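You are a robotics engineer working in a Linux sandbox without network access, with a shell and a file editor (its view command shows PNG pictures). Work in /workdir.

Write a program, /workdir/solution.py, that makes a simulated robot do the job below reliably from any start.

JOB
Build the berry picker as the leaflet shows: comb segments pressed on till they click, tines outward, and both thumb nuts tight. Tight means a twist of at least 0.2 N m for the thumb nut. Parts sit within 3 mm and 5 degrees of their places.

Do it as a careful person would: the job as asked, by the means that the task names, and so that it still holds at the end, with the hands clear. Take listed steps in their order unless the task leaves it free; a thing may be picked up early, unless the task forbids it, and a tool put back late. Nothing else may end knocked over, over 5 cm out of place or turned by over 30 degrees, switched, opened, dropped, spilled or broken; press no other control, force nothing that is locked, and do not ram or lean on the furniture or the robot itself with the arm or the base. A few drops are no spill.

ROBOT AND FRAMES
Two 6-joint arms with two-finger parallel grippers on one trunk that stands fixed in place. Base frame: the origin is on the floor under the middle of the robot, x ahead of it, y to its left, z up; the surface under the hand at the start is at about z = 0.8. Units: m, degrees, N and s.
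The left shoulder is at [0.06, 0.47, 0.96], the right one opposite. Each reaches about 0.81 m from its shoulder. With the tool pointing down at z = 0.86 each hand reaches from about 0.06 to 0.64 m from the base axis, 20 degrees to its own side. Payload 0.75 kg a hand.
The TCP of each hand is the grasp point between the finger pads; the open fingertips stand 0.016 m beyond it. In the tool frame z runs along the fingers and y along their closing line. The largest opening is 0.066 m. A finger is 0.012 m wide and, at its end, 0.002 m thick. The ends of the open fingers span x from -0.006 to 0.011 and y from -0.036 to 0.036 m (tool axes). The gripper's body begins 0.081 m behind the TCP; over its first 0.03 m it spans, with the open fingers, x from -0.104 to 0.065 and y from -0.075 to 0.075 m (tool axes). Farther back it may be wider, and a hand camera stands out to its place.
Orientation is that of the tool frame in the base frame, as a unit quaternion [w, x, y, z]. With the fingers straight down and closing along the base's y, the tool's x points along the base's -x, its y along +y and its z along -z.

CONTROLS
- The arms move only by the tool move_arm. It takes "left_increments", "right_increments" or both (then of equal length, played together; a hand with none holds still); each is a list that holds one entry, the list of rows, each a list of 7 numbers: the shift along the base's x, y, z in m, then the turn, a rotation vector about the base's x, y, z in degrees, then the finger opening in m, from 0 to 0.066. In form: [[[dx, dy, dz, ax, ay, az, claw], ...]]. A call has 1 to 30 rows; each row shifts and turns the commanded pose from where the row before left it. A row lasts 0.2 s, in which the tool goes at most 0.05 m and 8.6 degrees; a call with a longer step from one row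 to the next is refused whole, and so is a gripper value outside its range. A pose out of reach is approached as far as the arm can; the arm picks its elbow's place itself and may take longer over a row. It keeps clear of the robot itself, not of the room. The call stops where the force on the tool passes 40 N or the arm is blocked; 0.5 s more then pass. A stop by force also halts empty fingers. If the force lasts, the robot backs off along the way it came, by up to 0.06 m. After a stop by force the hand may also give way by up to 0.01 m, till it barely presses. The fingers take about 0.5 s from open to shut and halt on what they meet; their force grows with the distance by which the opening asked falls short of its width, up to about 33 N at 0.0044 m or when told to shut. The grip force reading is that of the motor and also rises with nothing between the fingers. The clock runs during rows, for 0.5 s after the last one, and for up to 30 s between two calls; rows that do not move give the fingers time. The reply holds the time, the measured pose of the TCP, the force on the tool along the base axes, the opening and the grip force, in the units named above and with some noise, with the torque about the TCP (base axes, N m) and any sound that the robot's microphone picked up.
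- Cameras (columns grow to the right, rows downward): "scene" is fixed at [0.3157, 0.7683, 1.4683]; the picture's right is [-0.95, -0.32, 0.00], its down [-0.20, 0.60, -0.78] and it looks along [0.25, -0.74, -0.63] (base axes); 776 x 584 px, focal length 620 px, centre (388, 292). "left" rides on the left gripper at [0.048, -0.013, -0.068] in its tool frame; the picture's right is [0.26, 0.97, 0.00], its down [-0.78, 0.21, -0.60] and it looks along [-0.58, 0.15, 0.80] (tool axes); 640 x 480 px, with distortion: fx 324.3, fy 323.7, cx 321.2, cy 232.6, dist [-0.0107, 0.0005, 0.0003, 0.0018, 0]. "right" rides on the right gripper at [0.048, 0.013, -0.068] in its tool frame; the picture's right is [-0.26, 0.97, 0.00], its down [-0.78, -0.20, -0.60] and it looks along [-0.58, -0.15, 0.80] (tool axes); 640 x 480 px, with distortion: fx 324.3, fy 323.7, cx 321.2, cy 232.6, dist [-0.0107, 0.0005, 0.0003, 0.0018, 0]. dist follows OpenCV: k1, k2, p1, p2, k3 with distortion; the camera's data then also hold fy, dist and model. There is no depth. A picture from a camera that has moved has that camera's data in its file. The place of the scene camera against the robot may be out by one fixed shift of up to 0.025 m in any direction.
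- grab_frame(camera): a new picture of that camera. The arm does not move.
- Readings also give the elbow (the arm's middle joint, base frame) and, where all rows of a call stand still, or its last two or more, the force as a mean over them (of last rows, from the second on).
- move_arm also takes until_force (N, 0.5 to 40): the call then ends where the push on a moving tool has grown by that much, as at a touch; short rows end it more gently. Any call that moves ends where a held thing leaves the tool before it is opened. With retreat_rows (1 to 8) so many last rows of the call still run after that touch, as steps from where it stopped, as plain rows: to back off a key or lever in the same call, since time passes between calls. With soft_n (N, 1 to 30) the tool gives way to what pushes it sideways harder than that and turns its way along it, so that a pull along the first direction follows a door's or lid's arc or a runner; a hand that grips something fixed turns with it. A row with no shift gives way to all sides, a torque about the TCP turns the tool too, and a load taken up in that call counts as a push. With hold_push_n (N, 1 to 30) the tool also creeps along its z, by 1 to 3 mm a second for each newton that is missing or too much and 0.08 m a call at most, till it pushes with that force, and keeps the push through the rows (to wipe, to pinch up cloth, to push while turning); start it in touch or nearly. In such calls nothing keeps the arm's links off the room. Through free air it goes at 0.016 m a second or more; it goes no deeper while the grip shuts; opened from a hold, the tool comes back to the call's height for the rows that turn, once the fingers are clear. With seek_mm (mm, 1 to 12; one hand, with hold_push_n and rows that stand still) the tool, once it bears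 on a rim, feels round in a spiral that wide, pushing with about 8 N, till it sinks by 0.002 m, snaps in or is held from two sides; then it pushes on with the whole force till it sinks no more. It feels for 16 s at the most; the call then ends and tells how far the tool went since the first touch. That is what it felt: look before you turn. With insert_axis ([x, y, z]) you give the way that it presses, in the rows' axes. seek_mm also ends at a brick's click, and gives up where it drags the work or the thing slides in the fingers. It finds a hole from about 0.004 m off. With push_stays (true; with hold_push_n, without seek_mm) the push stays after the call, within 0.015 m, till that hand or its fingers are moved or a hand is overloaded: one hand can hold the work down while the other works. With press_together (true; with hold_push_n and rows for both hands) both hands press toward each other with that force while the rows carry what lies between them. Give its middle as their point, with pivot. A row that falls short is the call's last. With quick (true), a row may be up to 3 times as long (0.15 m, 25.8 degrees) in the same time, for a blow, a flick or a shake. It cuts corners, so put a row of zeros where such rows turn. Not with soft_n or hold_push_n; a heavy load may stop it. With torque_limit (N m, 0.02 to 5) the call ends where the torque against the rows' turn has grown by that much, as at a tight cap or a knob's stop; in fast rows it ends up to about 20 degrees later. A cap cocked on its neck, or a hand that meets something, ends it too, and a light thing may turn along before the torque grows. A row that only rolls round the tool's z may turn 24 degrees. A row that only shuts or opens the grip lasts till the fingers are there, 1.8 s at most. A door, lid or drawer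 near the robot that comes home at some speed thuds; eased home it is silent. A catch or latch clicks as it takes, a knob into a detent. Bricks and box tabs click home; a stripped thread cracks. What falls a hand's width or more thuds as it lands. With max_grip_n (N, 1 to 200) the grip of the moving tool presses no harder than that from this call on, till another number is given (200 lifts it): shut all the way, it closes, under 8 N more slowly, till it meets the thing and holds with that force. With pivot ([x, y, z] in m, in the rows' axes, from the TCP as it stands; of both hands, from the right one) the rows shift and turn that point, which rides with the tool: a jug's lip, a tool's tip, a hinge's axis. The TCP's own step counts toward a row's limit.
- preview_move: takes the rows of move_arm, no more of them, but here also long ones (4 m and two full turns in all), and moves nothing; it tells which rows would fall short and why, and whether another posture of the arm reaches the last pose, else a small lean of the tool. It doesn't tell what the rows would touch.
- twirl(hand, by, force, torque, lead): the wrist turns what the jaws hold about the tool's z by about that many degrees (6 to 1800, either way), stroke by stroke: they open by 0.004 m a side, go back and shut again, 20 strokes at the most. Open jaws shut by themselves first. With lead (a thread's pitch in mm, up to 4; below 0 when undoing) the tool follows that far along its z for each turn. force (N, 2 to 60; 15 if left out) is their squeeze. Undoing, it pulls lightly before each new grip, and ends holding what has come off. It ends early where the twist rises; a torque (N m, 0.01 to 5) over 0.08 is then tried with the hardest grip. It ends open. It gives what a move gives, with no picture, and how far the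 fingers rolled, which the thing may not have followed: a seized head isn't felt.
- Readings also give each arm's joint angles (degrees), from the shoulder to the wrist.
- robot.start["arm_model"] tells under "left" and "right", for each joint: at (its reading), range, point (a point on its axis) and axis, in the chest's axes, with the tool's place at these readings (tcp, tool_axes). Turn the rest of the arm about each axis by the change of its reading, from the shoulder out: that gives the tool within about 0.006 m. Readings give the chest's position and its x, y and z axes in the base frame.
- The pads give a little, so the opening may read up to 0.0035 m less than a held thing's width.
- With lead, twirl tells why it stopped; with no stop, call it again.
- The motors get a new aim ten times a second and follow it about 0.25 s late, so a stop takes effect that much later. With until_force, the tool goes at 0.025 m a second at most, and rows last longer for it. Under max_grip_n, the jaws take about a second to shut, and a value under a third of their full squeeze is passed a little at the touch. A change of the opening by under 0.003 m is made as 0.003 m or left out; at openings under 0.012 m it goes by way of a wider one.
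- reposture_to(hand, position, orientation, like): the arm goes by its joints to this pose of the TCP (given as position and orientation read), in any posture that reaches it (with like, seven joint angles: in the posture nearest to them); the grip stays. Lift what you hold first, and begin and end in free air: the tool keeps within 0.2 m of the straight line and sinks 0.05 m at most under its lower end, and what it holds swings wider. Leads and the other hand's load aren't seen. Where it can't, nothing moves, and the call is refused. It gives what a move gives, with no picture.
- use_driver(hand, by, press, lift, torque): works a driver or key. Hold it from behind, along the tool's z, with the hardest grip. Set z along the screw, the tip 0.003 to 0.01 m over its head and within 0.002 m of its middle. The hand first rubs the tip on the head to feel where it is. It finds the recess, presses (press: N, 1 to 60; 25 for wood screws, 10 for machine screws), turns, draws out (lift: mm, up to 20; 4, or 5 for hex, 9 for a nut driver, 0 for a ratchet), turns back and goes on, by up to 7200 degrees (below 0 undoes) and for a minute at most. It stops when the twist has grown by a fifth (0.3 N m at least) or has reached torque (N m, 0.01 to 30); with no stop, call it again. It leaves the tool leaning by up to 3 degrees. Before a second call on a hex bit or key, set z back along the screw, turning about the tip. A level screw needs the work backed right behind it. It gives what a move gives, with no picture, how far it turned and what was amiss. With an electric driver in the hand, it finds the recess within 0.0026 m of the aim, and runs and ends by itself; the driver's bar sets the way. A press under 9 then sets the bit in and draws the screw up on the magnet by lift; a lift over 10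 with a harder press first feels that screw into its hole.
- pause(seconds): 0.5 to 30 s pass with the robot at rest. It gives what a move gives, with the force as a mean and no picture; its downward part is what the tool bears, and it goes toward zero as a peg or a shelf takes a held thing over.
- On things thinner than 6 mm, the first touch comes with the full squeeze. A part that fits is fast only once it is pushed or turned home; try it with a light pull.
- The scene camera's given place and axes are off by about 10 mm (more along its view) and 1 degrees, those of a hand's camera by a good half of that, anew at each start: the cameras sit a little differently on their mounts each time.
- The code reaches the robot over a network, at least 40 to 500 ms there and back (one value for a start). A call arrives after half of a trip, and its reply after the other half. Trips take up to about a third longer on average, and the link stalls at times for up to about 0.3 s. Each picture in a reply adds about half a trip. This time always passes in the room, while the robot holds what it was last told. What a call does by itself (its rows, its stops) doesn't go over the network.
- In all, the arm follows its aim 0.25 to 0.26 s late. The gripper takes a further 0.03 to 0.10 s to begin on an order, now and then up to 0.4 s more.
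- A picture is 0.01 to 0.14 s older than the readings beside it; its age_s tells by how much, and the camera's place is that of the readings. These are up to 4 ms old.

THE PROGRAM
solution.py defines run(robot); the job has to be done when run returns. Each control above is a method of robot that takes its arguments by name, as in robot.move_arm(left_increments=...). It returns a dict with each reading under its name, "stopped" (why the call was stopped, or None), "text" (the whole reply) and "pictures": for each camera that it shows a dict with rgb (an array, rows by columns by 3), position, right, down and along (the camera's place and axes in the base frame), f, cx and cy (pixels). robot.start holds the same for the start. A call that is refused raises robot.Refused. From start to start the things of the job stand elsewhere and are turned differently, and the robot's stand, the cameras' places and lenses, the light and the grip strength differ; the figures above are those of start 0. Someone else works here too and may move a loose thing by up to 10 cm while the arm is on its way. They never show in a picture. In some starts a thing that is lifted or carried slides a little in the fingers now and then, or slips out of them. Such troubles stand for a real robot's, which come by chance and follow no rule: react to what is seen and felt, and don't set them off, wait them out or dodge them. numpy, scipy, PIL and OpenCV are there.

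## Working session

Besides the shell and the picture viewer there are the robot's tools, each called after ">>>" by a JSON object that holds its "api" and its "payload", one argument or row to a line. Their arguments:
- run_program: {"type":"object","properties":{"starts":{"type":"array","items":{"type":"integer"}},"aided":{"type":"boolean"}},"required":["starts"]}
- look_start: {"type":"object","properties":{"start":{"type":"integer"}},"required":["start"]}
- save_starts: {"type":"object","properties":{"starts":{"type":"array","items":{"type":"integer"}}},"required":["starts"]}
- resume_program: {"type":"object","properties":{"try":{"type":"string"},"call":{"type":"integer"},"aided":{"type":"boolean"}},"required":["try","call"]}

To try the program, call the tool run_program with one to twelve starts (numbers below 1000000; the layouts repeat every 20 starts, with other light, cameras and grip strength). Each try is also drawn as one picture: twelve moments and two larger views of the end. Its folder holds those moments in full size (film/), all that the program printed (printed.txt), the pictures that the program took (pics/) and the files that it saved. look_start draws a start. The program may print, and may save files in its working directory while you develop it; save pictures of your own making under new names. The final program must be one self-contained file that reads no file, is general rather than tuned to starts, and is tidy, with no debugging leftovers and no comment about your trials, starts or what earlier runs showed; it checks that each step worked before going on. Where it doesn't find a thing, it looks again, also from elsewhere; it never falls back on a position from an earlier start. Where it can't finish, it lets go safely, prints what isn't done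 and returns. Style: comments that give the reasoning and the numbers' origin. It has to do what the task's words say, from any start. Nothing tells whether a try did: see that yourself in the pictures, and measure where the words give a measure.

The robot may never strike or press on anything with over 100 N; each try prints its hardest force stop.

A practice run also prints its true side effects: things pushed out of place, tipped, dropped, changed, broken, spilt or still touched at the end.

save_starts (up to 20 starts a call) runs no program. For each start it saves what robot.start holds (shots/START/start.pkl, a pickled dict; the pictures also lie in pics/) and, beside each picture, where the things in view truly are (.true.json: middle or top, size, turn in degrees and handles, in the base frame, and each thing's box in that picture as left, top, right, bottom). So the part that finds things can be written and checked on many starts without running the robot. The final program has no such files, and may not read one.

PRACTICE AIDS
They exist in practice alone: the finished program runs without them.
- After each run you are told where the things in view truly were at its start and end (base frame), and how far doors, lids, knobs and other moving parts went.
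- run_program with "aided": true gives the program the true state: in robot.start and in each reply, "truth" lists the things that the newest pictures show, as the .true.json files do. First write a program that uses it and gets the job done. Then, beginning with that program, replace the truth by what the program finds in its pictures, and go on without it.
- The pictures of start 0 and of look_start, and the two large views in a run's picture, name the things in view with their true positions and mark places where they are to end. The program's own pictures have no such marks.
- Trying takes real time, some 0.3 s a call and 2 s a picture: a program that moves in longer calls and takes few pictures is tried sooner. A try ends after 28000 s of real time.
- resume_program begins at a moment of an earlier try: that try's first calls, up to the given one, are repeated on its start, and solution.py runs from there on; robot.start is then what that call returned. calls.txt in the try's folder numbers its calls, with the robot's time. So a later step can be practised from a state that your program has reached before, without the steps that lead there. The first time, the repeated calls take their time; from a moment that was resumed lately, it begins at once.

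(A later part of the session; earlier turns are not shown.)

View /workdir/w/a.png

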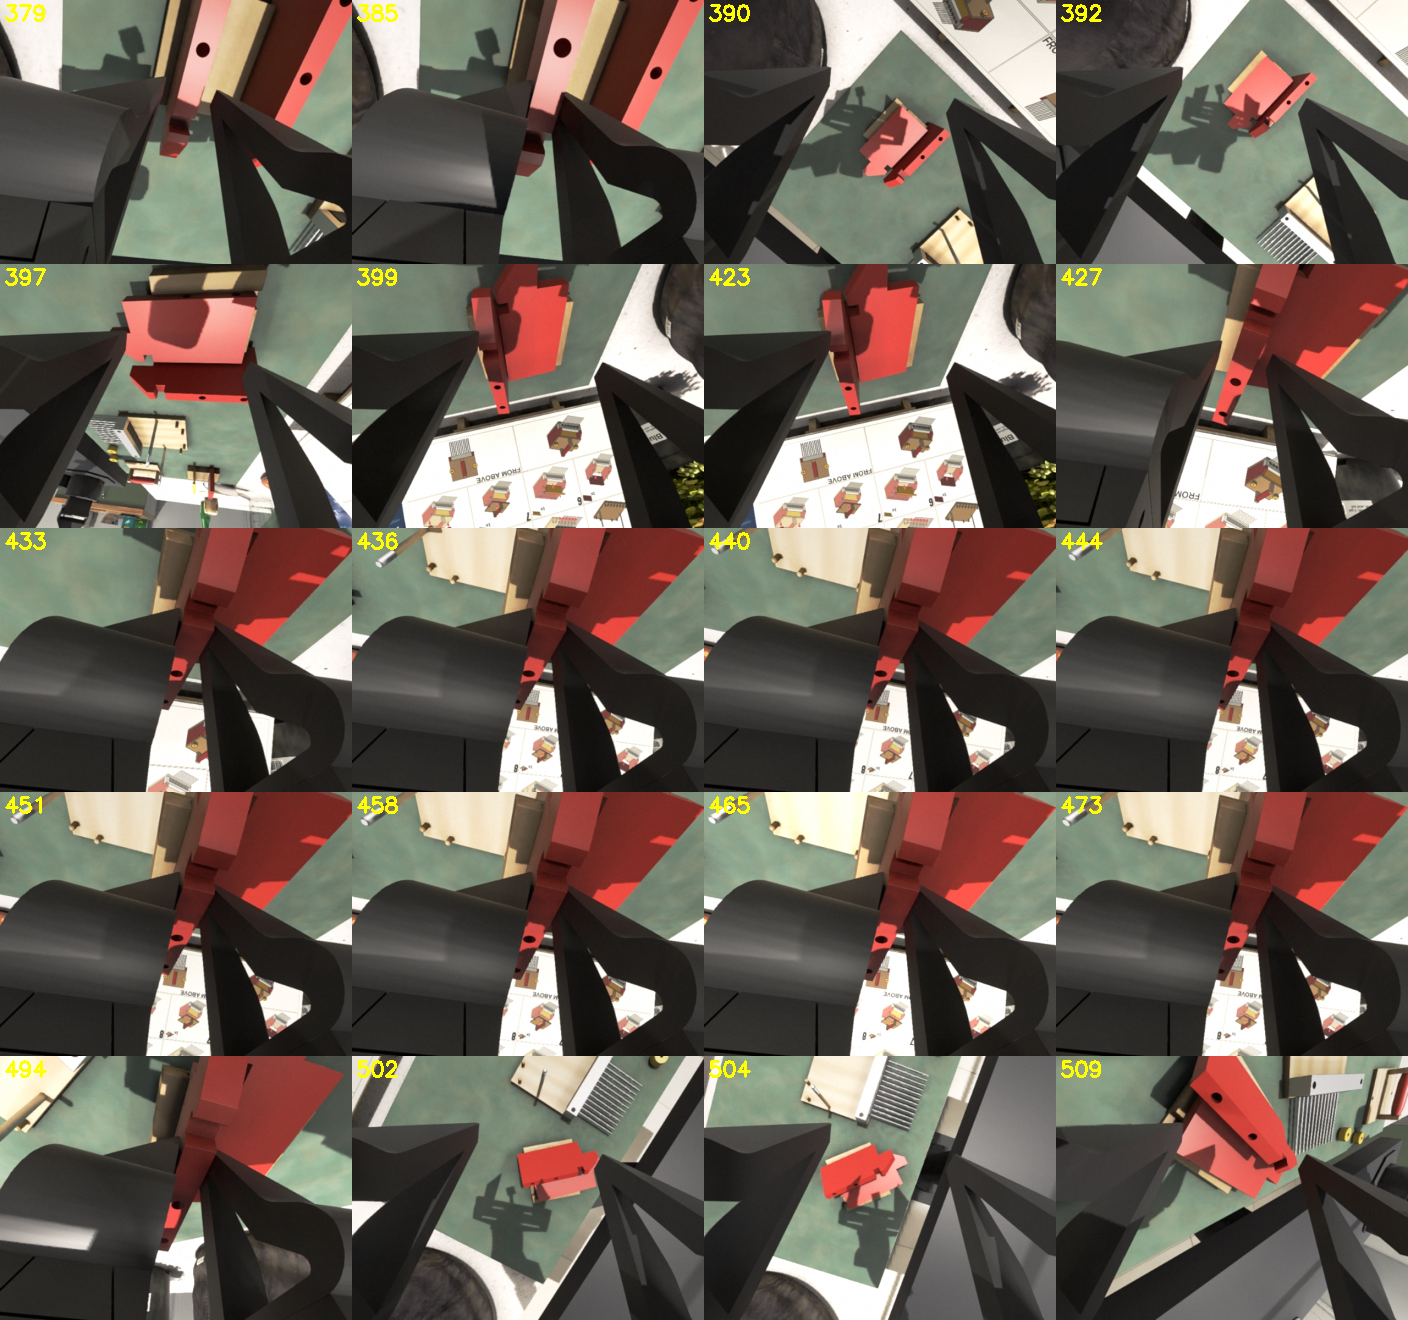

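```bash
cd /workdir && cmp solution.py w/final_v7.py && echo "solution.py is the tested version"; python -m py_compile solution.py && echo compiles; grep -n "^import\|^from" solution.py; echo "--- leftovers:"; grep -n -i "open(\|pickle\|truth\|imwrite\|imread\|TODO\|debug\| say(\|trial\|earlier run" solution.py; echo "--- force stop:"; grep -r -i -l "stop" runs/053_start3054 --include=*.txt; awk '{print NF}' runs/053_start3054/calls.txt | sort | uniq -c
```

```text
solution.py is the tested version
compiles
10:import functools
11:import itertools
13:import cv2
14:import numpy as np
15:from scipy.optimize import linprog
16:from scipy.spatial import ConvexHull
17:from scipy.spatial.transform import Rotation
--- leftovers:
--- force stop:
    931 4
```

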